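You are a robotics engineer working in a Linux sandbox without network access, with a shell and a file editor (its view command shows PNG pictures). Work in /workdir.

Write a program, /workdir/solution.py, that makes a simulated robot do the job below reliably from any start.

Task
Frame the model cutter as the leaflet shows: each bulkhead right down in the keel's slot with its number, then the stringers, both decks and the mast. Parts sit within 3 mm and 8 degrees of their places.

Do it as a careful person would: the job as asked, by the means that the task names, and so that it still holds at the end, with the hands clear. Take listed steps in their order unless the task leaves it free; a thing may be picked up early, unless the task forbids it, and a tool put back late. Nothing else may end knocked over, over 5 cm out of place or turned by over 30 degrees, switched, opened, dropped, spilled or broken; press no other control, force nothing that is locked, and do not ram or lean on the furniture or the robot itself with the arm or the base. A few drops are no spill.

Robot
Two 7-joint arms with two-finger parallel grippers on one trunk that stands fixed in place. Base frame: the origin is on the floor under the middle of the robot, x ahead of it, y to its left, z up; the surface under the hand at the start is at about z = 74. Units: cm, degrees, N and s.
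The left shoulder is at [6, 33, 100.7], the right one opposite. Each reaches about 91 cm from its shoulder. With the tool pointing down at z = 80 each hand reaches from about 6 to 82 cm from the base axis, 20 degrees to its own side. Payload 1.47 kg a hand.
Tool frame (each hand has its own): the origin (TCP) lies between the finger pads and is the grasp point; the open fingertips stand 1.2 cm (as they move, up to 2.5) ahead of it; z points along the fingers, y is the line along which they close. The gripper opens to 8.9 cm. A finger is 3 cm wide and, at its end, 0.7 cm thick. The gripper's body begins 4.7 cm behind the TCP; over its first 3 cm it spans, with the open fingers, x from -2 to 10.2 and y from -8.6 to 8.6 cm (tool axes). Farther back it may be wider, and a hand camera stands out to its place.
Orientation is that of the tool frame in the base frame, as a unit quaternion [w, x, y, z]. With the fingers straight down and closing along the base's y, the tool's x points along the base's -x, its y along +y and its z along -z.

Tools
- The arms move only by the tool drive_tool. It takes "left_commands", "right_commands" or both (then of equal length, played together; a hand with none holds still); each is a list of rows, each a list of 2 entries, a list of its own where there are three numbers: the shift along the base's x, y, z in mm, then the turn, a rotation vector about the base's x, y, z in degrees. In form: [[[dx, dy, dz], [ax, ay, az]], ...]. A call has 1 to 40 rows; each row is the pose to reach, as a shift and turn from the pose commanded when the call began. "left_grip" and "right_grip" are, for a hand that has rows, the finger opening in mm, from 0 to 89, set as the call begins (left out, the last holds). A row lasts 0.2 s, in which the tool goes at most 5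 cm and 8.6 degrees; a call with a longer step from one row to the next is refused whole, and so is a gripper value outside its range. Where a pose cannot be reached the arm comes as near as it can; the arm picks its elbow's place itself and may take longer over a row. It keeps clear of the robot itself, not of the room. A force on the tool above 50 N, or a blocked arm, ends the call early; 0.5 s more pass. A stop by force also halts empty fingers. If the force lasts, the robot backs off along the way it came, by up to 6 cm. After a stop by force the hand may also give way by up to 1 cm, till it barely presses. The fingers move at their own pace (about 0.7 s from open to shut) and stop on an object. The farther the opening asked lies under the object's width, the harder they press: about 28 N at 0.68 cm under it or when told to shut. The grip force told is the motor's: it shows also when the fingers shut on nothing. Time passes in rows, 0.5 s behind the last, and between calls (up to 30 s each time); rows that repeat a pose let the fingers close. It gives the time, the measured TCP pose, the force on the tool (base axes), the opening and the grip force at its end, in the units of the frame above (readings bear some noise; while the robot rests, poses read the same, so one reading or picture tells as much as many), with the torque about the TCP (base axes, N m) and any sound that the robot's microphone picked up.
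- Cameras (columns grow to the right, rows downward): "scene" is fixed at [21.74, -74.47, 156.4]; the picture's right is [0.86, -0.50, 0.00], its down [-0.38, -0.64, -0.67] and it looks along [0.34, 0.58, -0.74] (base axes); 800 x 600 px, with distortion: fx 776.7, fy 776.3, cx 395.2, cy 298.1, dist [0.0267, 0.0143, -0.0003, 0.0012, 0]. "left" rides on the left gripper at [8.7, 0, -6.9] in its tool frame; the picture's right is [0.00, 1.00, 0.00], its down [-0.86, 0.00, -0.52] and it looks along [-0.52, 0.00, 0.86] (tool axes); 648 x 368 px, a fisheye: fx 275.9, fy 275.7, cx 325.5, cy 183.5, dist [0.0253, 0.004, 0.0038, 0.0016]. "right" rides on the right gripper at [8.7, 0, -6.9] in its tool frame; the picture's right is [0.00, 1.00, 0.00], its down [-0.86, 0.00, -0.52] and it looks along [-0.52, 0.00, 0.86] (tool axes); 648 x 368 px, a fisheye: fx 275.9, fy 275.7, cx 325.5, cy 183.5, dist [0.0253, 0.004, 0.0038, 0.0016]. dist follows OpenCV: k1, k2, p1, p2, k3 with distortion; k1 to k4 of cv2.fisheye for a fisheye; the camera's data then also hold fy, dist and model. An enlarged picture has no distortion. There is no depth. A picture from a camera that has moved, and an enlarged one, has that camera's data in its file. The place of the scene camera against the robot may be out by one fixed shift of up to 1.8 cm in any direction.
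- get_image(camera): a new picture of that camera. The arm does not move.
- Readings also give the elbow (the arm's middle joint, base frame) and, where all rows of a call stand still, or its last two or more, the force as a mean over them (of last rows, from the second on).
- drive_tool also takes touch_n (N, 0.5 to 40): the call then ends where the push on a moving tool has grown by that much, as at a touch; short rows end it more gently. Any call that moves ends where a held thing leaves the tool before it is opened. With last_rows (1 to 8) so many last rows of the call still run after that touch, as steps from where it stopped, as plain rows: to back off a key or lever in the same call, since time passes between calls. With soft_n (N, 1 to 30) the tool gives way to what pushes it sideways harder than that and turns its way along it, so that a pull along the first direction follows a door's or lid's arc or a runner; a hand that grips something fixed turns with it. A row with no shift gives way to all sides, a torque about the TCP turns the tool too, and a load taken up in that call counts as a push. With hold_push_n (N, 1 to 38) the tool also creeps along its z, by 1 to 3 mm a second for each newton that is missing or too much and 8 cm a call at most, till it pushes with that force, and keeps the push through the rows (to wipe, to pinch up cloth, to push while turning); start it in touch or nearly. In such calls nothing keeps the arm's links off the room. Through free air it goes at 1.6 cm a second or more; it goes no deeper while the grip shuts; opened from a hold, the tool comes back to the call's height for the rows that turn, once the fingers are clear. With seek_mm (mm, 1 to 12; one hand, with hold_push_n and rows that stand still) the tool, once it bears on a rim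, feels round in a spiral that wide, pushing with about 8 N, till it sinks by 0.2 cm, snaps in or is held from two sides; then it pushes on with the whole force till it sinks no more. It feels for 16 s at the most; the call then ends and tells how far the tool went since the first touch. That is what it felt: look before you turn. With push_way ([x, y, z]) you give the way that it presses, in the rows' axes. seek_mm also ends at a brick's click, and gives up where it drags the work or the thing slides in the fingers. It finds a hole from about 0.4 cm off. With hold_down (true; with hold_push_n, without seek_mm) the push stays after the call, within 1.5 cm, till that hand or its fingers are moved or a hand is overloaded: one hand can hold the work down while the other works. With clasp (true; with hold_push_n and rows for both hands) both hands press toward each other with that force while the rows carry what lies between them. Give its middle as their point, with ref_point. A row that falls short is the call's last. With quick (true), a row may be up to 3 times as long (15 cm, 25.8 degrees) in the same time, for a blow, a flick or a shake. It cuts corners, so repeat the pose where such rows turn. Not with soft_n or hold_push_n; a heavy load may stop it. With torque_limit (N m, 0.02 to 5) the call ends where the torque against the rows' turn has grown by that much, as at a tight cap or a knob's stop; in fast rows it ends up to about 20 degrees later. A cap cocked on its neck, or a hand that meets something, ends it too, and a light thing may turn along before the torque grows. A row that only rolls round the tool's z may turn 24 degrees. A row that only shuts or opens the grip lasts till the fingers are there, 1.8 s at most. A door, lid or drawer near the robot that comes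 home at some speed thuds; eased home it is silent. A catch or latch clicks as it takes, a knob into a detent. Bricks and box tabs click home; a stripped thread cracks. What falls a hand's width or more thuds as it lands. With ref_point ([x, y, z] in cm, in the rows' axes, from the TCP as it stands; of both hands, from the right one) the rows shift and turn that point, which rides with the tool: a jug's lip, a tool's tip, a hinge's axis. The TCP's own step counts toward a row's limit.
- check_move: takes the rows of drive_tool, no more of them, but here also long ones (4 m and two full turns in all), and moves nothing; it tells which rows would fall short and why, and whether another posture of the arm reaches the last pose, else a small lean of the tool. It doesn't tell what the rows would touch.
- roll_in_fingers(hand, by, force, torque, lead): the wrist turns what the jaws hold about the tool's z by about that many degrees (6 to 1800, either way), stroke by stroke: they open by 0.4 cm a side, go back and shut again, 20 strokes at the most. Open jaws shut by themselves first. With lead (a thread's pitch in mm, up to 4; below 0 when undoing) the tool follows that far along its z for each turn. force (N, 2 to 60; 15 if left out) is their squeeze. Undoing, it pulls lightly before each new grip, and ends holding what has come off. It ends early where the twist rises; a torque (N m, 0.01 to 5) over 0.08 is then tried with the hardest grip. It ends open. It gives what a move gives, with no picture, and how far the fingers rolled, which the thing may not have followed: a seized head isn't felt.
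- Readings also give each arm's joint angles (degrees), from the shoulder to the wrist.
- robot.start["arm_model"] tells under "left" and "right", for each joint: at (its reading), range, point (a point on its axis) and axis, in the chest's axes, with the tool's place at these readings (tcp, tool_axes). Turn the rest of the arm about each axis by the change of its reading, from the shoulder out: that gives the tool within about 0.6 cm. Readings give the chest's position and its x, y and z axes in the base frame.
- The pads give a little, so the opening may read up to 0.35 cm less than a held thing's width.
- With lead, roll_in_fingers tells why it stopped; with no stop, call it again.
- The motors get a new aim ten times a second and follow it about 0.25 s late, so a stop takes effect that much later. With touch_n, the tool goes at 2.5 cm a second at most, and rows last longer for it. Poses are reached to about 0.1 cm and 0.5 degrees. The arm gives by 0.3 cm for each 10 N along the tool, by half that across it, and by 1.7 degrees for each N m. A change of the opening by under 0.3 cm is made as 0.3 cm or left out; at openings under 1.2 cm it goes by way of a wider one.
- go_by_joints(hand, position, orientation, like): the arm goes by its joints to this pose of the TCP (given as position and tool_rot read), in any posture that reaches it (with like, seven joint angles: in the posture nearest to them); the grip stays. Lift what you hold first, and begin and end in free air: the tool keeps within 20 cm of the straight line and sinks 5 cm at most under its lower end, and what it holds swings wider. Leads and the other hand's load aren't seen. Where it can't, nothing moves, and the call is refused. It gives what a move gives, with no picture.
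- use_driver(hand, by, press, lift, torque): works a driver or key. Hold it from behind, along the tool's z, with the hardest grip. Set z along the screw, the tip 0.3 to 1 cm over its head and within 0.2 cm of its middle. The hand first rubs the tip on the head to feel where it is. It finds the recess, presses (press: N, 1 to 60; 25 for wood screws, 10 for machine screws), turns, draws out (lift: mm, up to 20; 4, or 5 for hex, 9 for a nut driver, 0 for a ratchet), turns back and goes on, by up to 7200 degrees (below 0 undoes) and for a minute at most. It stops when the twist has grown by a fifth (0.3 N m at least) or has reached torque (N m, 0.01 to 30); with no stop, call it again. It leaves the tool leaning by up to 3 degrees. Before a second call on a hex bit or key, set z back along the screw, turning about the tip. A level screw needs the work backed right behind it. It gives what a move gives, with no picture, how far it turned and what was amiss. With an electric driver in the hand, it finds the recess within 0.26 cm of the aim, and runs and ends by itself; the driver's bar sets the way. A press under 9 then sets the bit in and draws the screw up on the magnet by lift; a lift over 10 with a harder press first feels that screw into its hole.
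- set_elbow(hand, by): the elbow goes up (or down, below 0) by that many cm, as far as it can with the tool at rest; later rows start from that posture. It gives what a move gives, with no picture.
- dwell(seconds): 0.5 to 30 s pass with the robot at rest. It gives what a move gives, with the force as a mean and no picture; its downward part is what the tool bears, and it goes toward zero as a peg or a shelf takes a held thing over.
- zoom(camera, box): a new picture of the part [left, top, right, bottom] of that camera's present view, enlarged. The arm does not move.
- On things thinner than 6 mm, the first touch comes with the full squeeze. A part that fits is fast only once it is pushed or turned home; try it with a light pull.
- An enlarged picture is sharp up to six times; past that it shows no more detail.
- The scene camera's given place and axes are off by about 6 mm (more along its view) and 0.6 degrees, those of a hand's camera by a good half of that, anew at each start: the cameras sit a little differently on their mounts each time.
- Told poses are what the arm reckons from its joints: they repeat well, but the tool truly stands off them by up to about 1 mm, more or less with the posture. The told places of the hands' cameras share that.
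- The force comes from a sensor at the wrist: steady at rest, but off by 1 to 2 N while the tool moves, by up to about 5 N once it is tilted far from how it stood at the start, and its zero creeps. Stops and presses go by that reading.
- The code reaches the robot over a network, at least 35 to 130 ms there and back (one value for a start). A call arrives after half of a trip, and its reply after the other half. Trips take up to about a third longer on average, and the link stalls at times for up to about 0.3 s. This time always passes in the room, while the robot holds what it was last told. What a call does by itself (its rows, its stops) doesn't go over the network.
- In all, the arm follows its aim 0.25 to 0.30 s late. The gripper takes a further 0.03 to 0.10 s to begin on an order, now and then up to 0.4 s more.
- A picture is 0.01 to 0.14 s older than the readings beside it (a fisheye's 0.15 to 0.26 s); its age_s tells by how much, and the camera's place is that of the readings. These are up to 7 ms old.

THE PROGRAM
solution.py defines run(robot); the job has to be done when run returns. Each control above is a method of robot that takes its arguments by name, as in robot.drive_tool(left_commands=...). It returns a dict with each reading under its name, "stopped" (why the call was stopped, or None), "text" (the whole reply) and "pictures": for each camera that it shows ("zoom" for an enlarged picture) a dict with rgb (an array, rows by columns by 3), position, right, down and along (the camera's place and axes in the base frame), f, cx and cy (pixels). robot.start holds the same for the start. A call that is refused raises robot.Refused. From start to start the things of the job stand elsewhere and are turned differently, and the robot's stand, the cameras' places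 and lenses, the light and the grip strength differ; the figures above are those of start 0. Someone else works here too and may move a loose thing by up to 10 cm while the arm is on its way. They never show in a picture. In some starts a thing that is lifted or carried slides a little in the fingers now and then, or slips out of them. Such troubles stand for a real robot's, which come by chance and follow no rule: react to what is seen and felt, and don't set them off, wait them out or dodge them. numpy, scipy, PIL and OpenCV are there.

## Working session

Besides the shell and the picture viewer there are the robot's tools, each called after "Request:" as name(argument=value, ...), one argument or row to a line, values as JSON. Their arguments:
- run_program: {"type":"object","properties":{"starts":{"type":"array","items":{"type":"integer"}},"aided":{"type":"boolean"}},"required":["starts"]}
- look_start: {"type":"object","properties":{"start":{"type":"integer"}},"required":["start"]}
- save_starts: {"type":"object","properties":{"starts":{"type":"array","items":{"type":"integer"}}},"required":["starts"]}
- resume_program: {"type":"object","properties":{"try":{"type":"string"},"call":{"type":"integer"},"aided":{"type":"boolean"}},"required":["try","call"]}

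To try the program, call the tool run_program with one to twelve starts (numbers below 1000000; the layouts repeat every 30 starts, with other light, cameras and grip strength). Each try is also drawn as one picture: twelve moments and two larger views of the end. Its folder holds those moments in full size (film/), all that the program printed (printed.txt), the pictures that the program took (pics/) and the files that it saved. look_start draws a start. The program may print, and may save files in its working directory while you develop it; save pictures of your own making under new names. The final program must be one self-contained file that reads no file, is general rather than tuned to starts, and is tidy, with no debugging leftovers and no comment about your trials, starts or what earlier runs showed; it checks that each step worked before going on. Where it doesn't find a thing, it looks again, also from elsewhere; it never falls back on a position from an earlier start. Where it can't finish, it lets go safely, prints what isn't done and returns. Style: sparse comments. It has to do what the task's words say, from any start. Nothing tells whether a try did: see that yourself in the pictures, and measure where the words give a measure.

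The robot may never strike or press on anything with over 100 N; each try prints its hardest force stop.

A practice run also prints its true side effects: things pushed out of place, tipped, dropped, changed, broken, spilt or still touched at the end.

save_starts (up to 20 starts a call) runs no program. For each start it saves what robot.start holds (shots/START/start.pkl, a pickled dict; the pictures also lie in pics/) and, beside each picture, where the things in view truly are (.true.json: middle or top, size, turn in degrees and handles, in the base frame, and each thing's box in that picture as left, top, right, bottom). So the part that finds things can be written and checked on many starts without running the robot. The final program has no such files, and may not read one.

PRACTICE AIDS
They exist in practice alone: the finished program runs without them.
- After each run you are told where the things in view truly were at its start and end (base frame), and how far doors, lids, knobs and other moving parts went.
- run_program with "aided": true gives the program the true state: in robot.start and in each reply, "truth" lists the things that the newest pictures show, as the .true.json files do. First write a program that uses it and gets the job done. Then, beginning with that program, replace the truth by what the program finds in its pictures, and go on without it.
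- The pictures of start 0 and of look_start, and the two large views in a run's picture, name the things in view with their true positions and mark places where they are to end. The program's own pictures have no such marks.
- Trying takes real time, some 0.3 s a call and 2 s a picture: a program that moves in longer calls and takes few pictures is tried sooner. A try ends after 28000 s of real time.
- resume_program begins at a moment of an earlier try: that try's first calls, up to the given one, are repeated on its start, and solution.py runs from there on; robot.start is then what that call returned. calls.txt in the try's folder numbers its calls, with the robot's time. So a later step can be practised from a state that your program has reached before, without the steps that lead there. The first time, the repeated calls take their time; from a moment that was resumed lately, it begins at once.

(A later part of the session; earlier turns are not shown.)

```bash
cd /workdir; ls; wc -l src/*.py dev/*.py; cat src/a_geom.py src/b_models.py
```

```text
dev
old
pics
runs
shots
solution.py
src
start0
   247 src/a_geom.py
   105 src/b_models.py
   364 src/c_view.py
   175 src/d_arm.py
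   150 src/e_things.py
   128 src/f_bench.py
   161 src/g_survey.py
   124 src/h_plan.py
   246 src/i_build.py
    81 dev/common.py
    25 dev/e1.py
    37 dev/e2.py
    49 dev/e3.py
    12 dev/e4.py
    11 dev/e5.py
    14 dev/e6.py
    30 dev/e7.py
    36 dev/e8.py
    16 dev/e9.py
    11 dev/lg.py
    68 dev/lib0.py
    52 dev/mock.py
    10 dev/mont.py
    15 dev/old_keel.py
    50 dev/rec.py
    19 dev/rect.py
    12 dev/sv.py
     5 dev/t.py
    19 dev/tab.py
  2272 total
"""Frames the model cutter: nine bulkheads, two stringers, both decks and the mast.

Every part has an edge model that is fitted to the hand cameras' pictures. Units: cm, degrees, N.
"""
import functools
import itertools

import cv2
import numpy as np
from scipy.optimize import least_squares, linear_sum_assignment
from scipy.spatial.transform import Rotation

X, Y, Z = np.eye(3)


# ---------------------------------------------------------------- rigid motions

def first_item(pair):
    return pair[0]


def vec(*values):
    return np.array(values, float)


def unit(v):
    return v / (np.linalg.norm(v, axis=-1, keepdims=True) + 1e-12)


def shift(x=0.0, y=0.0, z=0.0):
    pose = np.eye(4)
    pose[:3, 3] = x, y, z
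    return pose


def turn(axis, degrees=1.0):
    pose = np.eye(4)
    pose[:3, :3] = cv2.Rodrigues(np.radians(degrees) * np.asarray(axis, float))[0]
    return pose


def twist(x):
    """Shift x[:3] and rotation vector x[3:], in degrees, as a pose."""
    pose = turn(x[3:6])
    pose[:3, 3] = x[:3]
    return pose


def frame_of(origin, axes):
    pose = shift(*origin)
    pose[:3, :3] = Rotation.from_matrix(np.array(axes, float).T).as_matrix()
    return pose


def turned(pose, rotation):
    """The pose turned about its own origin by a rotation given in the base's axes."""
    result = pose.copy()
    result[:3, :3] = rotation[:3, :3] @ pose[:3, :3]
    return result


def inverse(pose):
    result = np.eye(4)
    result[:3, :3] = pose[:3, :3].T
    result[:3, 3] = -pose[:3, :3].T @ pose[:3, 3]
    return result


def apply(pose, points):
    return np.asarray(points, float) @ pose[:3, :3].T + pose[:3, 3]


def rotvec(pose):
    return np.degrees(Rotation.from_matrix(pose[:3, :3]).as_rotvec())


def flat(x, y, z, yaw):
    return shift(x, y, z) @ turn(Z, yaw)


def heading(direction):
    return float(np.degrees(np.arctan2(direction[1], direction[0])))


def wrap(degrees):
    return (degrees + 180) % 360 - 180


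def angle_between(a, b):
    return float(np.degrees(np.arccos(np.clip(unit(a) @ unit(b), -1, 1))))


def swivel(a, b):
    """The least rotation that turns one direction into another."""
    return turn(unit(np.cross(a, b)), angle_between(a, b))


def about(point, rotation):
    return shift(*point) @ rotation @ shift(*-np.asarray(point))


def overlay(points, targets):
    """The level motion that lays points of the plane onto their targets."""
    a, b = (np.array(group) @ (1, 1j) for group in (points, targets))
    spin = np.exp(1j * np.angle(np.vdot(a - a.mean(), b - b.mean())))
    move = b.mean() - spin * a.mean()
    return flat(move.real, move.imag, 0, np.degrees(np.angle(spin)))


def gap(a, b):
    """Distance and angle between two poses."""
    return np.linalg.norm(a[:3, 3] - b[:3, 3]), np.linalg.norm(rotvec(inverse(a) @ b))


# ---------------------------------------------------------------- edge models

PLANES = {"xy": np.eye(4), "xz": turn(X, 90), "yz": turn(Z, 90) @ turn(X, 90)}


def rectangle(x0, x1, y0, y1):
    return [(x0, y0), (x1, y0), (x1, y1), (x0, y1)]


def circle(x, y, radius, corners=16):
    angles = np.arange(corners) * 2 * np.pi / corners
    return np.c_[x + radius * np.cos(angles), y + radius * np.sin(angles)]


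def mirrored(half):
    return list(half) + [(-x, y) for x, y in reversed(list(half))]


def anticlockwise(outline):
    a = np.array(outline, float)
    b = np.roll(a, -1, axis=0)
    return a if np.sum(a[:, 0] * b[:, 1] - a[:, 1] * b[:, 0]) > 0 else a[::-1]


class Shape:
    """Prisms that hide things, and points along the edges that show in pictures.

    A row of `edges` holds a point, the edge's direction and the normals of its two faces.
    """

    def __init__(self, spacing=0.2, least=1, mahogany=False):
        self.spacing, self.least, self.mahogany = spacing, least, mahogany
        self.edges = np.zeros((0, 4, 3))
        self.solids = []

    def _edge(self, a, b, first, second, weight=1):
        count = max(self.least, round(weight * np.linalg.norm(b - a) / self.spacing))
        rows = np.empty((count, 4, 3))
        rows[:, 0] = a + (np.arange(count)[:, None] + 0.5) / count * (b - a)
        rows[:, 1:] = unit(b - a), first, second
        return rows

    def _take(self, rows, pose):
        rows = rows @ pose[:3, :3].T
        rows[:, 0] += pose[:3, 3]
        self.edges = np.concatenate([self.edges, rows])

    def prism(self, outline, low, high, plane="xy", rims=(-1, 1), sides=1):
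        outline = anticlockwise(outline)
        self.solids.append((PLANES[plane], outline, low, high))
        a = np.c_[outline, np.zeros(len(outline))]
        b = np.roll(a, -1, axis=0)
        out = np.cross(unit(b - a), Z)
        rows = [np.zeros((0, 4, 3))]
        for k in range(len(a)):
            for side in rims:
                level = Z * (high if side > 0 else low)
                rows.append(self._edge(a[k] + level, b[k] + level, side * Z, out[k]))
            if sides:
                rows.append(self._edge(a[k] + Z * low, a[k] + Z * high, out[k - 1], out[k], sides))
        self._take(np.concatenate(rows), PLANES[plane])
        return self

    def block(self, outline, low, high, plane="xy"):
        return self.prism(outline, low, high, plane, rims=(), sides=0)

    def mark(self, outline, pose):
        """An outline drawn on the face whose frame is `pose`."""
        a = np.c_[outline, np.zeros(len(outline))]
        self._take(np.concatenate([self._edge(p, q, Z, Z) for p, q in zip(a, np.roll(a, -1, axis=0))]), pose)
        return self

    def add(self, other, pose=np.eye(4), edges=True):
        self.solids += [(pose @ frame, outline, low, high) for frame, outline, low, high in other.solids]
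        if edges:
            self._take(other.edges, pose)
        return self

    def corners(self):
        return np.concatenate([apply(frame, np.c_[outline, np.full(len(outline), level)])
                               for frame, outline, low, high in self.solids for level in (low, high)])

    def surface(self, spacing=0.45):
        """Points all over the solids."""
        points = []
        for frame, outline, low, high in self.solids:
            rim = np.concatenate([np.linspace(a, b, int(np.linalg.norm(b - a) / spacing) + 1, endpoint=False)
                                  for a, b in zip(outline, np.roll(outline, -1, axis=0))])
            grid = itertools.product(*[np.arange(a, b, spacing) for a, b in zip(outline.min(0), outline.max(0))])
            face = [point for point in grid if cv2.pointPolygonTest(np.float32(outline), point, False) > 0]
            layers = [(rim, z) for z in np.linspace(low, high, int((high - low) / spacing) + 2)]
            points += [apply(frame, np.c_[layer, np.full(len(layer), z)])
                       for layer, z in layers + [(face, low), (face, high)] if len(layer)]
        return np.concatenate(points)

    def hides(self, points, eye):
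        """Which points cannot be seen from the eye."""
        hidden = np.zeros(len(points), bool)
        for frame, outline, low, high in self.solids:
            back = inverse(frame)
            start = apply(back, points)
            ray = apply(back, eye) - start + 1e-9
            t0 = (np.r_[outline.min(0), low] - start) / ray
            t1 = (np.r_[outline.max(0), high] - start) / ray
            enter = np.maximum(np.minimum(t0, t1).max(1), 0)
            leave = np.minimum(np.maximum(t0, t1).min(1), 1)
            near = np.flatnonzero((enter < leave) & ~hidden)
            if not len(near):
                continue
            a = (start[near] + (enter[near, None] + 1e-6) * ray[near])[:, None, :2]
            d = ((leave - enter)[near, None] * ray[near])[:, None, :2]
            side, to = np.roll(outline, -1, axis=0) - outline, outline - a
            det = d[..., 0] * side[:, 1] - d[..., 1] * side[:, 0] + 1e-15
            along = (to[..., 0] * side[:, 1] - to[..., 1] * side[:, 0]) / det
            across = (to[..., 0] * d[..., 1] - to[..., 1] * d[..., 0]) / det
            crossed = (across >= 0) & (across < 1) & (along > 0)
            hidden[near] = (crossed.sum(1) % 2 == 1) | (crossed & (along < 1)).any(1)
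        return hidden

    def seen(self, eye):
        """The rows of `edges` that show from the eye."""
        edges = self.edges
        ray = unit(eye - edges[:, 0])
        first, second = (ray * edges[:, 2]).sum(1), (ray * edges[:, 3]).sum(1)
        bend = (edges[:, 2] * edges[:, 3]).sum(1)
        rim = first * second <= 0
        crease = (np.minimum(first, second) > 0.13) & ((bend < 0.85) | (bend > 0.99999))
        edges = edges[(rim | crease) & (np.abs((ray * edges[:, 1]).sum(1)) < 0.95)]
        return edges[~self.hides(lifted(edges), eye)]


def lifted(edges):
    return edges[:, 0] + 0.01 * (edges[:, 2] + edges[:, 3])


# ---------------------------------------------------------------- the kit

TABLE = 74.0
DECK_LEVEL = 9.2

# Number: width, height and fullness of the section.
BULKHEADS = {1: (4.8, 5.6, 1.3), 2: (7.2, 6.1, 1.55), 3: (9.0, 6.4, 1.9), 4: (10.0, 6.4, 2.3), 5: (10.6, 6.4, 2.5),
             6: (10.3, 6.4, 2.3), 7: (9.6, 6.3, 1.95), 8: (8.4, 6.0, 1.7), 9: (6.6, 5.5, 1.5)}

# Outlines of the numbers on the keel's board, in tenths of a millimetre.
DIGITS = {
    1: "-16,101 -68,69 -74,29 -25,67 -16,63 -17,-77 -21,-84 -71,-81 -71,-111 70,-111 72,-106 75,-81 26,-84 23,-78 "
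       "24,103",
    2: "-37,97 -61,78 -70,57 -77,44 -35,43 -21,69 5,72 23,63 29,39 19,18 -62,-59 -74,-83 -77,-111 68,-111 71,-106 "
       "73,-77 -16,-79 -32,-76 -14,-57 42,-10 59,10 67,31 66,64 52,86 30,98 -1,103",
    3: "-15,104 -47,95 -65,77 -76,53 -70,49 -36,47 -27,67 -10,74 7,73 19,65 26,48 22,26 6,15 -25,14 -25,-21 -17,-17 "
       "10,-20 25,-30 31,-45 28,-65 14,-78 -7,-81 -27,-74 -41,-49 -65,-52 -86,-48 -65,-87 -47,-102 -22,-110 11,-111 "
       "47,-101 69,-73 69,-33 51,-11 23,-3 60,21 66,55 58,79 40,95 17,103",
    4: "16,65 16,46 16,-36 11,-38 -54,-39 -48,-33 | 12,102 6,99 -82,-36 -83,-60 -78,-67 13,-66 17,-71 15,-110 "
       "21,-110 56,-113 52,-64 85,-70 83,-36 54,-40 54,98 49,102",
    5: "-62,102 -69,-17 -32,-15 -12,0 15,-1 33,-20 35,-50 26,-71 5,-81 -23,-76 -36,-54 -80,-56 -68,-77 -54,-96 "
       "-29,-109 9,-111 40,-103 61,-86 74,-62 75,-17 61,11 36,28 -2,32 -31,13 -26,69 -21,74 63,73 63,78 67,102",
    6: "-4,-3 21,-9 33,-34 29,-63 17,-76 5,-80 -10,-79 -25,-68 -33,-41 -28,-15 | 11,103 -26,98 -53,77 -69,41 -74,-3 "
       "-71,-45 -59,-79 -37,-102 -8,-111 24,-109 47,-98 63,-79 72,-48 68,-11 47,15 21,24 -8,23 -36,2 -38,11 -28,52 "
       "-12,70 13,71 30,52 69,55 57,76 42,93",
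    7: "64,102 -62,102 -75,107 -72,74 -73,69 13,69 35,72 -27,-31 -44,-107 -39,-111 -5,-111 0,-107 4,-70 21,-15 70,69 "
       "72,104",
    8: "-11,-13 16,-15 32,-31 32,-66 16,-84 -16,-84 -32,-68 -35,-37 -26,-22 | -16,75 10,76 27,63 28,28 12,13 -13,14 "
       "-28,28 -29,59 | -14,103 -49,91 -67,69 -70,43 -63,21 -36,0 -64,-18 -74,-40 -74,-64 -66,-84 -49,-100 -20,-110 "
       "20,-110 53,-98 72,-72 72,-32 56,-10 33,-3 65,25 68,59 56,83 33,99",
    9: "-6,72 17,67 32,37 27,5 2,-8 -21,-2 -33,20 -32,51 -21,66 | -15,102 -43,93 -62,76 -72,53 -72,10 -56,-20 "
       "-30,-35 7,-34 40,-6 29,-51 21,-69 4,-80 -20,-79 -34,-58 -70,-62 -65,-77 -47,-101 -21,-110 8,-111 38,-100 "
       "61,-70 71,-28 70,32 61,64 46,87 21,100",
}


def slot_of(number):
    return 4.0 * number - 20


def cut(middle, width, mouth, floor):
    """A chamfered slot in an outline that runs to the right."""
    left, right, throat = middle - width / 2, middle + width / 2, mouth - 0.225
    return [(left - 0.15, mouth), (left, throat), (left, floor), (right, floor), (right, throat), (right + 0.15, mouth)]


def keel_shape():
    """x runs from the bow to the stern; the origin is under the middle of the board."""
    bow = [(-15.5, 1.6), (-17.25, 2.0), (-19.0, 3.2), (-20.2, 5.6), (-20.7, 9.2), (-19.0, 9.2), (-17.6, 7.0)]
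    slots = [corner for number in BULKHEADS for corner in cut(slot_of(number), 0.536, 7.0, 5.0)]
    stern = [(17.6, 7.0), (18.6, 9.2), (20.0, 9.2), (20.0, 8.0), (18.5, 1.6)]
    shape = Shape().prism(bow + slots + stern, -0.25, 0.25, "xz")
    shape.prism(rectangle(-21.5, 21.5, -6.79, 6.79), 0, 1.48, rims=(1,), sides=0)
    shape.block(rectangle(-15.2, 18.2, -1.2, 1.2), 1.4, 2.4)
    shape.prism(rectangle(-2.8, -1.2, -0.8, 0.8), 7.0, 8.6).mark(circle(-2, 0, 0.45), shift(z=8.6))
    for number, text in DIGITS.items():
        for loop in text.split("|"):
            outline = np.array([pair.split(",") for pair in loop.split()], float) / 100
            shape.mark(outline, shift(slot_of(number), -5.2, 1.62))
    return shape


def bulkhead_shape(number):
    """The origin is the middle of the top edge; y is across the faces."""
    width, height, fullness = BULKHEADS[number]
    angles = np.linspace(0, np.pi / 2, 9)
    side = zip(0.8 + (width / 2 - 0.8) * np.cos(angles) ** (2 / fullness), -height * np.sin(angles) ** (2 / fullness))
    notch = cut(2.8, 0.87, 0, -0.7) if 3 <= number <= 7 else []
    slot = [(0.418, -height), (0.268, 0.225 - height), (0.268, -4.2)]
    shape = Shape(0.15).prism(mirrored(notch + list(side) + slot), -0.25, 0.25, "xz", sides=3)
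    if number in (2, 8):
        shape.prism(rectangle(-0.9, 0.9, -0.25, 0.25), 0, 0.4, rims=())
        shape.mark(rectangle(-0.8, 0.8, -0.15, 0.15), shift(z=0.6))
    return shape


def rack_shape():
    shape = Shape(0.3, mahogany=True)
    shape.prism(rectangle(-17.48, 17.48, -6.03, 6.03), 0, 0.74, rims=(1,), sides=0)
    for row, side in itertools.product((-4.8, 0, 4.8), (-1, 1)):
        shape.prism(rectangle(-16.95, 16.95, row + 0.35 * side, row + 0.9 * side), 0.7, 2.56, rims=(1,), sides=0)
    shape.prism(rectangle(17.5, 20.4, 3.4, 6.2), 0, 0.74, rims=(1,), sides=0)
    return shape.prism(circle(19, 4.8, 0.9), 0.7, 3.4, rims=(1,))


def stringer_shape():
    return Shape(0.35, 10, mahogany=True).prism(rectangle(-9.5, 9.5, -0.4, 0.4), 0, 1.4)


def deck_shape(half_outline, house):
    """x points to the stern; the origin is in the underside."""
    outline = half_outline + [(x, -y) for x, y in reversed(half_outline)]
    shape = Shape(0.15).prism(outline, 0, 0.3, rims=(1,), sides=0)
    shape.prism(rectangle(house - 1.85, house + 1.85, -1.4, 1.4), 0.3, 1.8)
    for x, y in itertools.product(house + vec(-0.925, 0, 0.925), (-0.6, 0.6)):
        shape.mark(rectangle(x - 0.25, x + 0.25, y - 0.4, y + 0.4), shift(z=1.82))
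    return shape


def mast_shape():
    """The origin is the middle of the foot."""
    shape = Shape(0.3).prism(circle(0, 0, 0.4, 24), 0, 11.6, rims=(-1,))
    return shape.block(circle(0, 0, 0.35), 11.6, 13).prism(circle(0, 0, 0.31, 24), 13, 15, rims=(1,))
```

```bash
cd /workdir; cat src/c_view.py src/d_arm.py
```

```text
# ---------------------------------------------------------------- pictures and model fitting

def sample(image, uv):
    uv = np.asarray(uv, np.float32)
    count = uv.size // 2
    padded = np.zeros((-(-max(count, 1) // 1024) * 1024, 2), np.float32)
    padded[:count] = uv.reshape(-1, 2)
    values = cv2.remap(image, padded.reshape(-1, 1024, 2), None, cv2.INTER_LINEAR)
    return values.reshape(len(padded), -1)[:count].reshape(uv.shape[:-1] + image.shape[2:])


def pixels(lens, local):
    """Projects points given in the camera's frame."""
    if lens.get("model") == "fisheye":
        radius = np.hypot(local[..., 0], local[..., 1]) + 1e-9
        angle = np.arctan2(radius, local[..., 2])
        scale = angle * (1 + sum(k * angle ** (2 * n + 2) for n, k in enumerate(lens["dist"]))) / radius
    else:
        scale = 1 / np.maximum(local[..., 2], 1e-3)
    return np.stack([lens["cx"] + lens["f"] * local[..., 0] * scale,
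                     lens["cy"] + lens.get("fy", lens["f"]) * local[..., 1] * scale], -1)


def camera_frame(picture):
    return frame_of(picture["position"], [picture["right"], picture["down"], picture["along"]])


class View:
    """One picture of a hand camera. `mount` is the camera's true pose in its told frame."""

    def __init__(self, picture, told, mount, screen):
        self.picture, self.told, self.mount, self.screen = picture, told, mount, screen
        self.rgb = picture["rgb"].astype(np.float32)
        smooth = cv2.GaussianBlur(self.rgb, (0, 0), 0.8)
        self.du = cv2.Scharr(smooth, cv2.CV_32F, 1, 0, scale=1 / 32)
        self.dv = cv2.Scharr(smooth, cv2.CV_32F, 0, 1, scale=1 / 32)
        self.grain = max(0.35, float(np.median(np.linalg.norm(self.du[::3, ::3], axis=2))))
        self.blanked = np.zeros(self.rgb.shape[:2], np.uint8)

    @property
    def pose(self):
        return self.told @ self.mount

    def project(self, points):
        return pixels(self.picture, apply(inverse(self.pose), points))

    def covers(self, uv, margin=5):
        rows, columns = self.rgb.shape[:2]
        inside = np.all((uv > margin) & (uv < (columns - 1 - margin, rows - 1 - margin)), -1)
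        if self.picture.get("model") == "fisheye":
            inside &= np.hypot(uv[..., 0] - self.picture["cx"], uv[..., 1] - self.picture["cy"]) < 0.46 * columns
        return inside & (sample(self.blanked, uv) == 0)

    def blank(self, shape):
        """Leaves the edges of this shape out of all later matching."""
        edges, _, _ = self.trace(shape, np.eye(4))
        starts, ends = (self.project(edges[:, 0] + side * edges[:, 1]).round().astype(int) for side in (-0.15, 0.15))
        for start, end in zip(starts.tolist(), ends.tolist()):
            cv2.line(self.blanked, start, end, 255, round(self.picture["f"] / 150))
        self.du[self.blanked > 0] = self.dv[self.blanked > 0] = 0

    def shows(self, points, others=None):
        shown = self.covers(self.project(points))
        for screen in (self.screen, others):
            if screen is not None:
                shown[shown] = ~screen.hides(points[shown], self.pose[:3, 3])
        return shown

    def trace(self, shape, pose, others=None):
        """The shape's edges that show here: their rows, pixels and normals in the picture."""
        edges = shape.seen(apply(inverse(pose), self.pose[:3, 3]))
        edges = edges[self.shows(apply(pose, lifted(edges)), others)]
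        uv = self.project(apply(pose, edges[:, 0]))
        along = unit(self.project(apply(pose, edges[:, 0] + 0.01 * edges[:, 1])) - uv)
        return edges, uv, along[:, ::-1] * (1, -1)

    def strength(self, uv, normal):
        """Contrast across an edge of this direction, in units of the picture's grain."""
        du, dv = sample(self.du, uv), sample(self.dv, uv)
        nu, nv = normal[..., :1].astype(np.float32), normal[..., 1:].astype(np.float32)
        across = np.linalg.norm(du * nu + dv * nv, axis=-1)
        along = np.linalg.norm(dv * nu - du * nv, axis=-1)
        return np.maximum(across - along, 0) / self.grain

    def snap(self, uv, normal, reach):
        """How far along its normal each point is from an edge of the picture, and how clear that edge is."""
        steps = np.arange(-reach - 0.5, reach + 1, 0.5)
        profile = self.strength(uv[:, None] + steps[:, None] * normal[:, None], normal[:, None])
        before, here, after = profile[:, :-2], profile[:, 1:-1], profile[:, 2:]
        clear = here ** 2 / (here ** 2 + 16) * ((here >= before) & (here > after) & (here > 2))
        rank = clear * (here + 1e-3) ** 0.25 * np.exp(-(steps[1:-1] / reach) ** 2)
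        best = (np.arange(len(uv)), rank.argmax(1))
        fraction = 0.5 * (after - before)[best] / (2 * here - before - after + 1e-6)[best]
        return steps[1:-1][best[1]] + 0.5 * np.clip(fraction, -1, 1), clear[best]


def solve(residuals, x, prior, scale):
    """Robust Gauss-Newton; residuals(x) gives the misses in pixels and their weights."""
    for _ in range(5):
        miss, weight = residuals(x)
        slope = np.stack([(residuals(x + 1e-4 * e)[0] - miss) / 1e-4 for e in np.eye(len(x))], 1)
        weight = weight / (1 + (miss / scale) ** 2) ** 2 * 0.1
        normal = slope.T @ (slope * weight[:, None]) + np.diag(prior ** -2.0)
        x = x - np.linalg.solve(normal, slope.T @ (weight * miss) + x * prior ** -2.0)
    return x


def pairs(view, shape, pose, others, reach):
    edges, uv, normal = view.trace(shape, pose, others)
    offset, weight = view.snap(uv, normal, reach)
    return edges[:, 0], normal, (uv * normal).sum(1) + offset, weight


def fit(views, shape, pose, freedom, others=None, reaches=(6, 3, 2)):
    """Moves the pose onto the pictures' edges; `freedom` is the spread allowed in each of its six ways."""
    freedom = np.asarray(freedom, float)
    ways = np.eye(6)[freedom > 0]
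    x = np.zeros(len(ways))
    for reach in reaches:
        found = [pairs(view, shape, pose @ twist(x @ ways), others, reach) for view in views]

        def residuals(x):
            moved = pose @ twist(x @ ways)
            return (np.concatenate([(view.project(apply(moved, points)) * normal).sum(1) - target
                                    for view, (points, normal, target, _) in zip(views, found)]),
                    np.concatenate([weight for *_, weight in found]))

        x = solve(residuals, x, freedom[freedom > 0], reach / 2)
    return pose @ twist(x @ ways)


def support(views, shape, pose, others=None, within=1.0):
    """The share of the shape's edges that the pictures bear out, and how many were looked for."""
    hits = []
    for view in views:
        _, uv, normal = view.trace(shape, pose, others)
        offset, weight = view.snap(uv, normal, 2)
        hits.append((np.abs(offset) < within) & (weight > 0.3))
    hits = np.concatenate(hits)
    return hits.sum() / max(len(hits), 30), len(hits)


def hand_eye(found, shape, pose):
    """The camera's mount and the shape's level pose that explain its fitted poses, and the mean miss in cm."""
    seen = [view.trace(shape, fitted)[0][::10, 0] for view, fitted in found]

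    def misses(x):
        return np.concatenate([apply(view.told @ twist(x[:6]) @ inverse(view.pose) @ fitted, points)
                               - apply(pose @ flat(x[6], x[7], 0, x[8]), points)
                               for (view, fitted), points in zip(found, seen)])

    x = least_squares(lambda x: np.r_[misses(x).ravel(), 0.3 * x[:6]], np.zeros(9)).x
    return twist(x[:6]), pose @ flat(x[6], x[7], 0, x[8]), np.linalg.norm(misses(x), axis=1).mean()


def nearby(view, shape, pose, moves, others=None, count=3):
    """The poses, among these moves of the given one, whose edges lie best on the picture's."""
    edges, uv, normal = view.trace(shape, pose, others)
    if len(edges) < 10:
        return [pose]
    some = slice(None, None, 1 + len(edges) // 250)
    points, normal = edges[some, 0], normal[some]
    poses = pose @ np.array([twist(move) for move in moves])
    uv = view.project(points @ poses[:, :3, :3].transpose(0, 2, 1) + poses[:, None, :3, 3])
    strength = np.max([view.strength(uv + side * normal, normal) for side in (-1.5, 0, 1.5)], 0)
    score = (strength / (strength + 6)).mean(1)
    best = []
    while len(best) < count and score.max() > 0:
        best.append(score.argmax())
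        score[np.linalg.norm(uv - uv[best[-1]], axis=2).mean(1) < 4] = 0
    return [poses[k] for k in best] or [pose]


def match(view, shape, pose, moves, freedom, others=None, count=3):
    """The best fit that begins at one of these moves of the pose: its support and the pose."""
    poses = [fit([view], shape, guess, freedom, others) for guess in nearby(view, shape, pose, moves, others, count)]
    return max(((support([view], shape, pose, others)[0], pose) for pose in poses), key=first_item)


def settle(view, shape, pose, moves, freedom, others=None):
    """Like `match`, but it leaves the given pose only for a clearly better one."""
    still = match(view, shape, pose, np.zeros((1, 6)), freedom, others)
    moved = match(view, shape, pose, moves, freedom, others, 4)
    return moved if moved[0] > still[0] + 0.06 else still


def lattice(*ways):
    """All moves made of one value for each of the six ways."""
    return np.array(list(itertools.product(*[np.atleast_1d(way) for way in ways])), float)


def spread(limit, step):
    return np.arange(-round(limit / step), round(limit / step) + 1) * step


def edge_maps(image):
    """How clearly an edge runs through each cell, for normals 15 degrees apart."""
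    dx, dy = (cv2.Scharr(image, cv2.CV_32F, *way, scale=1 / 32) for way in ((0, 1), (1, 0)))
    xx, xy, yy = (dx * dx).sum(2), (dx * dy).sum(2), (dy * dy).sum(2)
    maps = []
    for angle in np.radians(np.arange(0, 180, 15)):
        c, s = float(np.cos(angle)), float(np.sin(angle))
        across = np.abs(xx * c * c + 2 * xy * c * s + yy * s * s)
        strength = np.maximum(np.sqrt(across) - 1.5 * np.sqrt(np.abs(xx + yy - across)), 0)
        clear = cv2.dilate(strength / (strength + 8), np.ones((2, 2), np.uint8))
        maps.append(clear - 0.5 * cv2.blur(clear, (15, 15)))
    return maps * 2


def redness(rgb):
    """High for mahogany; low for the mat, the table and the pale wood."""
    r, g, b = np.moveaxis(np.log(rgb + 6), -1, 0)
    return r - 1.6 * g + 0.6 * b


def mahogany_maps(image, cell):
    """How clearly mahogany ends in each cell, for outward normals 15 degrees apart."""
    red = cv2.GaussianBlur(redness(image), (0, 0), 0.7)
    maps = []
    for angle in np.radians(np.arange(0, 360, 15)):
        inside, outside = (cv2.warpAffine(red, np.c_[np.eye(2), offset / cell * vec(np.sin(angle), np.cos(angle))],
                                          red.shape[::-1]) for offset in (0.4, -0.9))
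        maps.append(np.tanh((inside - outside) / 0.15))
    return maps


def sweep(view, shape, rest, region, others=None, count=5):
    """Likely poses of a shape that lies as `rest`, anywhere in the region and turned any way."""
    lying = Shape().add(shape, rest)
    edges = lying.edges[(lying.edges[:, 2:, 2].max(1) > 0.99) & ~lying.hides(lifted(lying.edges), 1000 * Z)]
    normals = np.cross(edges[:, 1], Z)
    normals *= np.where((normals * edges[:, 2:].sum(1)).sum(1) < 0, -1, 1)[:, None]
    chosen = np.random.default_rng(0).permutation(len(edges))
    if shape.mahogany:
        chosen = chosen[~lying.hides((edges[:, 0] + normals)[chosen] * (1, 1, 0), 1000 * Z)]
    points, normals = edges[chosen[:120], 0], normals[chosen[:120]]
    radius = np.linalg.norm(points[:, :2], axis=1).max()
    cell = np.clip(radius / 40, 0.17, 0.4)
    rim = int(radius / cell) + 2
    xs, ys = (np.arange(low - rim * cell, high + rim * cell, cell) for low, high in region)
    bands, maps = np.round(points[:, 2] / 0.8), {}
    for band in set(bands):
        ground = np.stack(np.broadcast_arrays(xs[:, None], ys[None], np.median(points[bands == band, 2])), -1)
        image = cv2.GaussianBlur(sample(view.rgb, view.project(ground)), (0, 0), 0.5)
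        coarse = ground[1::3, 1::3]
        free = view.shows(coarse.reshape(-1, 3), others).reshape(coarse.shape[:2]).astype(np.float32)
        free = cv2.resize(cv2.erode(free, np.ones((3, 3), np.uint8)), image.shape[1::-1])
        maps[band] = [layer * free for layer in (mahogany_maps(image, cell) if shape.mahogany else edge_maps(image))]
    size = len(xs) - 2 * rim, len(ys) - 2 * rim
    peaks = []
    for yaw in np.arange(0, 360, np.degrees(2 * cell / radius)):
        corners = np.round(apply(turn(Z, yaw), points)[:, :2] / cell).astype(int) + rim
        bins = np.round((np.degrees(np.arctan2(normals[:, 1], normals[:, 0])) + yaw) / 15).astype(int) % 24
        score = np.zeros(size, np.float32)
        for (i, j), band, k in zip(corners, bands, bins):
            score += maps[band][k][i:i + size[0], j:j + size[1]]
        for _ in range(3):
            i, j = np.unravel_index(score.argmax(), size)
            peaks.append((score[i, j] / len(points), xs[i + rim], ys[j + rim], yaw))
            score[max(i - rim, 0):i + rim, max(j - rim, 0):j + rim] = 0
    best = []
    for score, x, y, yaw in sorted(peaks, reverse=True):
        if len(best) < count and all(np.hypot(x - a, y - b) > radius or abs(wrap(yaw - c)) > 20 for _, a, b, c in best):
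            best.append((score, x, y, yaw))
    return [(score, flat(x, y, 0, yaw) @ rest) for score, x, y, yaw in best]


def sphere(count, symmetries):
    """Directions all round, without those from which a shape with these symmetries looks the same."""
    k = np.arange(count) + 0.5
    z = 1 - 2 * k / count
    kept = np.zeros((0, 3))
    for direction in np.c_[np.sqrt(1 - z * z) * np.cos(2.4 * k), np.sqrt(1 - z * z) * np.sin(2.4 * k), z]:
        if all((kept @ symmetry[:3, :3] @ direction).max(initial=-1) < 1 - 3.5 / count for symmetry in symmetries):
            kept = np.r_[kept, [direction]]
    return kept


def clear_edges(view, uv, size):
    """How clearly an edge runs within `size` pixels of these, for normals 15 degrees apart."""
    xx, xy, yy = (view.du ** 2).sum(2), (view.du * view.dv).sum(2), (view.dv ** 2).sum(2)
    maps = []
    for angle in np.radians(np.arange(0, 180, 15)):
        c, s = float(np.cos(angle)), float(np.sin(angle))
        across = np.abs(xx * c * c + 2 * xy * c * s + yy * s * s)
        strength = np.maximum(np.sqrt(across) - 2 * np.sqrt(np.abs(xx + yy - across)), 0) / view.grain
        clear = sample(cv2.dilate(strength ** 2 / (strength ** 2 + 25), np.ones((size, size), np.uint8)), uv)
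        maps.append((100 * (clear - 0.6 * cv2.blur(clear, (13, 13)))).astype(np.int16))
    return maps


def scan(view, shape, symmetries, point, count=25):
    """Likely poses of a shape that lies any way round, on or a little over the table near the point."""
    eye, corners = view.pose[:3, 3], shape.corners()
    middle = (corners.min(0) + corners.max(0)) / 2
    radius, distance = np.linalg.norm(corners - middle, axis=1).max(), np.linalg.norm(point - eye)
    camera = turned(view.pose, swivel(view.pose[:3, 2], point - eye))
    cell = np.clip(radius / 27, 0.16, 0.3) / distance
    rim, size = int(1.4 * radius / distance / cell) + 2, 2 * int(0.36 / cell)
    steps = (np.arange(size + 2 * rim) - size / 2 - rim) * cell
    offsets = np.stack(np.broadcast_arrays(steps[:, None], steps[None], 0), -1)
    angles = np.linalg.norm(offsets, axis=-1, keepdims=True)
    rays = (np.sin(angles) * unit(offsets) + np.cos(angles) * Z) @ camera[:3, :3].T
    maps = clear_edges(view, view.project(eye + rays), int(0.9 * cell * view.picture["f"]) * 2 + 1)
    rays = rays[rim:-rim, rim:-rim]
    ranges = {}
    for far in distance * 1.11 ** np.arange(-3, 4):
        possible = np.abs(eye[2] + far * rays[..., 2] - TABLE - 4.8) < 4.8 + 0.05 * far
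        rows, columns = np.nonzero(possible)
        if len(rows) > 50:
            window = slice(rows.min(), rows.max() + 1), slice(columns.min(), columns.max() + 1)
            ranges[far] = window, possible[window]
    peaks = []
    for direction in sphere(150, symmetries):
        facing = swivel(direction, -Z)
        edges = shape.seen(middle + distance * direction)
        local, along = apply(facing, edges[:, 0] - middle), apply(facing, edges[:, 1]) @ (1, 1j, 0)
        lengths = np.cumsum(np.abs(along))
        some = np.searchsorted(lengths, (np.arange(44) + 0.5) / 44 * lengths[-1])
        points, normals = local[some] @ (1, 1j, 0) * distance / (distance + local[some, 2]), 1j * along[some]
        bulk = (0.5 + cv2.contourArea(cv2.convexHull(np.float32(local[:, :2]))) / radius ** 2) ** 0.3
        for roll in np.arange(0, 360, np.clip(45 / radius, 3, 12)):
            spin = np.exp(1j * np.radians(roll))
            layers = [maps[k] for k in np.round(np.angle(normals * spin, deg=True) / 15).astype(int) % 12]
            for far, ((rows, columns), possible) in ranges.items():
                cells = points * spin / far / cell + (rim + rows.start + 0.5) + 1j * (rim + columns.start + 0.5)
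                score = np.zeros(possible.shape, np.int16)
                for layer, i, j in zip(layers, cells.real.astype(int).tolist(), cells.imag.astype(int).tolist()):
                    score += layer[i:i + len(score), j:j + score.shape[1]]
                score *= possible
                best = np.unravel_index(score.argmax(), score.shape)
                peaks.append((score[best] * bulk, rays[rows, columns][best], far, roll, facing))
    poses = []
    for _, ray, far, roll, facing in sorted(peaks, key=first_item, reverse=True)[:3000]:
        pose = turned(camera, swivel(camera[:3, 2], ray)) @ shift(z=far) @ turn(Z, roll) @ facing @ shift(*-middle)
        alike = [other for known_ray, other in poses if known_ray @ ray > np.cos(1.5 / distance)]
        if len(alike) < 5 and all(gap(pose, other)[1] > 25 for other in alike):
            poses.append((ray, pose))
        if len(poses) == count:
            break
    return [pose for _, pose in poses]


def evidence(views, shape, pose, others):
    share, count = support(views, shape, pose, others, 1.5)
    return (share - 0.3) * count


def recognise(views, shape, symmetries, point, others):
    """The poses of a shape, lying any way round, that pictures from several sides agree on; the best first."""
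    loose = (1.5, 1.5, 1.5, 12, 12, 12)
    found = []
    for view in views:
        poses = [fit([view], shape, pose, loose, None, (12, 6, 3)) for pose in scan(view, shape, symmetries, point)]
        for pose in sorted(poses, key=lambda pose: -evidence([view], shape, pose, None))[:6]:
            ray = pose[:3, :3].T @ unit(apply(pose, shape.corners().mean(0)) - view.pose[:3, 3])
            for other in views:
                if other is not view:
                    guess = nearby(other, shape, pose, spread(4, 0.1)[:, None] * np.r_[ray, 0, 0, 0], None, 1)[0]
                    guess = fit(views, shape, guess, loose, others, (12, 6, 3, 2))
                    found.append((evidence(views, shape, guess, others), guess))
    return sorted(found, key=first_item, reverse=True)


# ---------------------------------------------------------------- the arms

class Trouble(Exception):
    """A step has not worked."""


class Chain:
    """An arm's joints. The third stays at zero, which keeps the elbow up."""

    def __init__(self, model, chest):
        self.rest = np.array(model["at"])
        self.limits = np.array(model["range"])
        self.points = apply(chest, model["point"])
        self.axes = unit(np.array(model["axis"]) @ chest[:3, :3].T)
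        self.tool = chest @ frame_of(model["tcp"], model["tool_axes"])

    def forward(self, angles):
        pose, points, axes = np.eye(4), [], []
        for point, axis, change in zip(self.points, self.axes, angles - self.rest):
            points.append(apply(pose, point))
            axes.append(pose[:3, :3] @ axis)
            step = turn(axis, change)
            step[:3, 3] = point - step[:3, :3] @ point
            pose = pose @ step
        return pose @ self.tool, np.array(points), np.array(axes)

    def posture(self, goal):
        """Joint angles for this pose of the tool, or None where the arm would be near a limit."""
        shoulder = self.points[0]
        wrist = goal[:3, 3] - 24.7 * goal[:3, 2] - shoulder
        if np.linalg.norm(wrist) > 73:
            return None
        angles = vec(-np.sign(shoulder[1]) * heading(wrist), 10, 0, 100, 0, 70, 0)
        free = [0, 1, 3, 4, 5, 6]
        for step in range(40):
            pose, points, axes = self.forward(angles)
            error = np.r_[goal[:3, 3] - pose[:3, 3], 20 * np.radians(rotvec(goal @ inverse(pose)))]
            if step == 0:
                angles[6] += np.degrees(error[3:] @ axes[6] / 20)
                continue
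            if np.abs(error).max() < 0.02:
                angles[6] = wrap(angles[6])
                room = np.minimum(angles - self.limits[:, 0], self.limits[:, 1] - angles)
                return angles if room.min() > 8 and angles[3] > 32 else None
            slope = np.hstack([np.cross(axes, pose[:3, 3] - points), 20 * axes]).T[:, free]
            change = np.degrees(np.linalg.solve(slope.T @ slope + 0.5 * np.eye(6), slope.T @ error))
            angles[free] += change * min(1, 20 / np.abs(change).max())
        return None


def downward(yaw, lean=0.0):
    """Fingers down; a lean above zero swings them away from the camera's side."""
    return turn(Z, yaw) @ turn(Y, 180 - lean)


def tip_length(opening):
    """How far the fingers end ahead of the TCP; they swing on links."""
    return np.sqrt(5.5 ** 2 - (opening / 2 - 0.9) ** 2) - 3.0


def hand_boxes(opening):
    """The hand as boxes in the tool frame: rows of lower and upper corners."""
    tip, inner = tip_length(opening), opening / 2
    boxes = [((-2, -inner - 4.4, -7.7), (10.2, inner + 4.4, -4.7)), ((-4.5, -6.5, -30), (12, 6.5, -7.7))]
    for width, back, front in ((0.72, tip - 0.7, tip), (1.3, tip - 3.2, tip - 0.6), (3.0, tip - 5, tip - 3.2),
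                               (4.4, -4.7, tip - 5)):
        boxes += [((-1.55, inner, back), (1.55, inner + width, front)),
                  ((-1.55, -inner - width, back), (1.55, -inner, front))]
    return np.array(boxes)


def blocks(boxes):
    shape = Shape()
    for low, high in boxes:
        shape.block(rectangle(low[0], high[0], low[1], high[1]), low[2], high[2])
    return shape


class Arm:
    def __init__(self, robot, side, readings):
        self.robot, self.side, self.readings = robot, side, readings
        chest = frame_of(readings["chest position"], readings["chest axes"])
        self.chain = Chain(readings["arm_model"][side], chest)
        self.shoulder, self.mount = self.chain.points[0], np.eye(4)
        self.aim = self.pose
        self.lens = readings["pictures"][side]
        self.eye = inverse(self.pose) @ camera_frame(self.lens)

    @property
    def pose(self):
        w, x, y, z = self.readings[self.side + "_tool_rot"]
        return frame_of(self.readings[self.side + "_position"], Rotation.from_quat([x, y, z, w]).as_matrix().T)

    @property
    def angles(self):
        return np.array(self.readings[self.side + "_joint angles"])

    @property
    def opening(self):
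        return self.readings[self.side + "_gripper_width"]

    @property
    def force(self):
        return np.array(self.readings[self.side + "_ft_force"])

    @property
    def holding(self):
        return self.opening > 0.15

    def reaches(self, *poses):
        return all(self.chain.posture(pose) is not None for pose in poses)

    def call(self, control, **arguments):
        try:
            reply = getattr(self.robot, control)(**arguments)
        except self.robot.Refused as refusal:
            raise Trouble(f"the robot refused a move: {refusal}") from refusal
        self.readings.update(reply)
        return reply

    def drive(self, rows, goal, opening=None, **options):
        """Plays rows of six numbers and tells why they stopped, if they did."""
        options[self.side + "_commands"] = [[(10 * row[:3]).tolist(), row[3:].tolist()] for row in rows]
        if opening is not None:
            options[self.side + "_grip"] = float(np.clip(10 * opening, 0, 89))
        stopped = self.call("drive_tool", **options)["stopped"]
        distance, angle = gap(self.pose, goal)
        self.aim = self.pose if stopped or distance > 0.3 or angle > 1.5 else goal
        return stopped

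    def move(self, goal, pace=2.5, settle=2, **options):
        """Goes straight to the pose, by `pace` cm a row."""
        while True:
            start = self.aim
            change = np.r_[goal[:3, 3] - start[:3, 3], rotvec(goal @ inverse(start))]
            count = int(np.ceil(max(np.linalg.norm(change[:3]) / pace, np.linalg.norm(change[3:]) / 7, 1)))
            rows = [change * k / count for k in range(1, count + 1)]
            if count + settle <= 40:
                return self.drive(rows + [change] * settle, goal, **options)
            stopped = self.drive(rows[:30], shift(*rows[29][:3]) @ turned(start, turn(rows[29][3:])), **options)
            if stopped:
                return stopped

    def grip(self, opening):
        return self.drive([np.zeros(6)] * 2, self.aim, opening)

    def swing(self, goal, angles):
        """Goes to the pose by the joints, through free air."""
        x, y, z, w = Rotation.from_matrix(goal[:3, :3]).as_quat().tolist()
        stopped = self.call("go_by_joints", hand=self.side, position=goal[:3, 3].tolist(), orientation=[w, x, y, z],
                            like=angles.tolist())["stopped"]
        self.aim = self.pose if stopped or gap(self.pose, goal)[0] > 0.3 else goal
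        return stopped

    def facing(self, point, distance, attitude):
        """The pose of the tool, turned as `attitude`, that has the point in the middle of the picture."""
        return shift(*(point - attitude[:3, :3] @ apply(self.eye, distance * Z))) @ turned(np.eye(4), attitude)

    def look(self, points=None):
        """A picture, enlarged to these points if there are any."""
        if points is None:
            picture = self.call("get_image", camera=self.side)["pictures"][self.side]
        else:
            uv = pixels(self.lens, apply(inverse(self.pose @ self.eye @ self.mount), points))
            rows, columns = self.lens["rgb"].shape[:2]
            half = np.clip(np.ptp(uv, axis=0).max() / 2 + 12, 60, 150)
            middle = np.clip((uv.min(0) + uv.max(0)) / 2, half, (columns - half, rows - half))
            box = np.r_[middle - half, middle + half].astype(int).tolist()
            picture = self.call("zoom", camera=self.side, box=box)["pictures"]["zoom"]
        fingers = blocks(hand_boxes(self.opening)[2:] + ((-0.1, -0.06, 0), (0.1, 0.06, 0.1)))
        told = camera_frame(picture)
        told[:3, 3] += self.pose[:3, 3] - (told @ inverse(self.eye))[:3, 3]
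        return View(picture, told, self.mount, Shape().add(fingers, self.pose))
```

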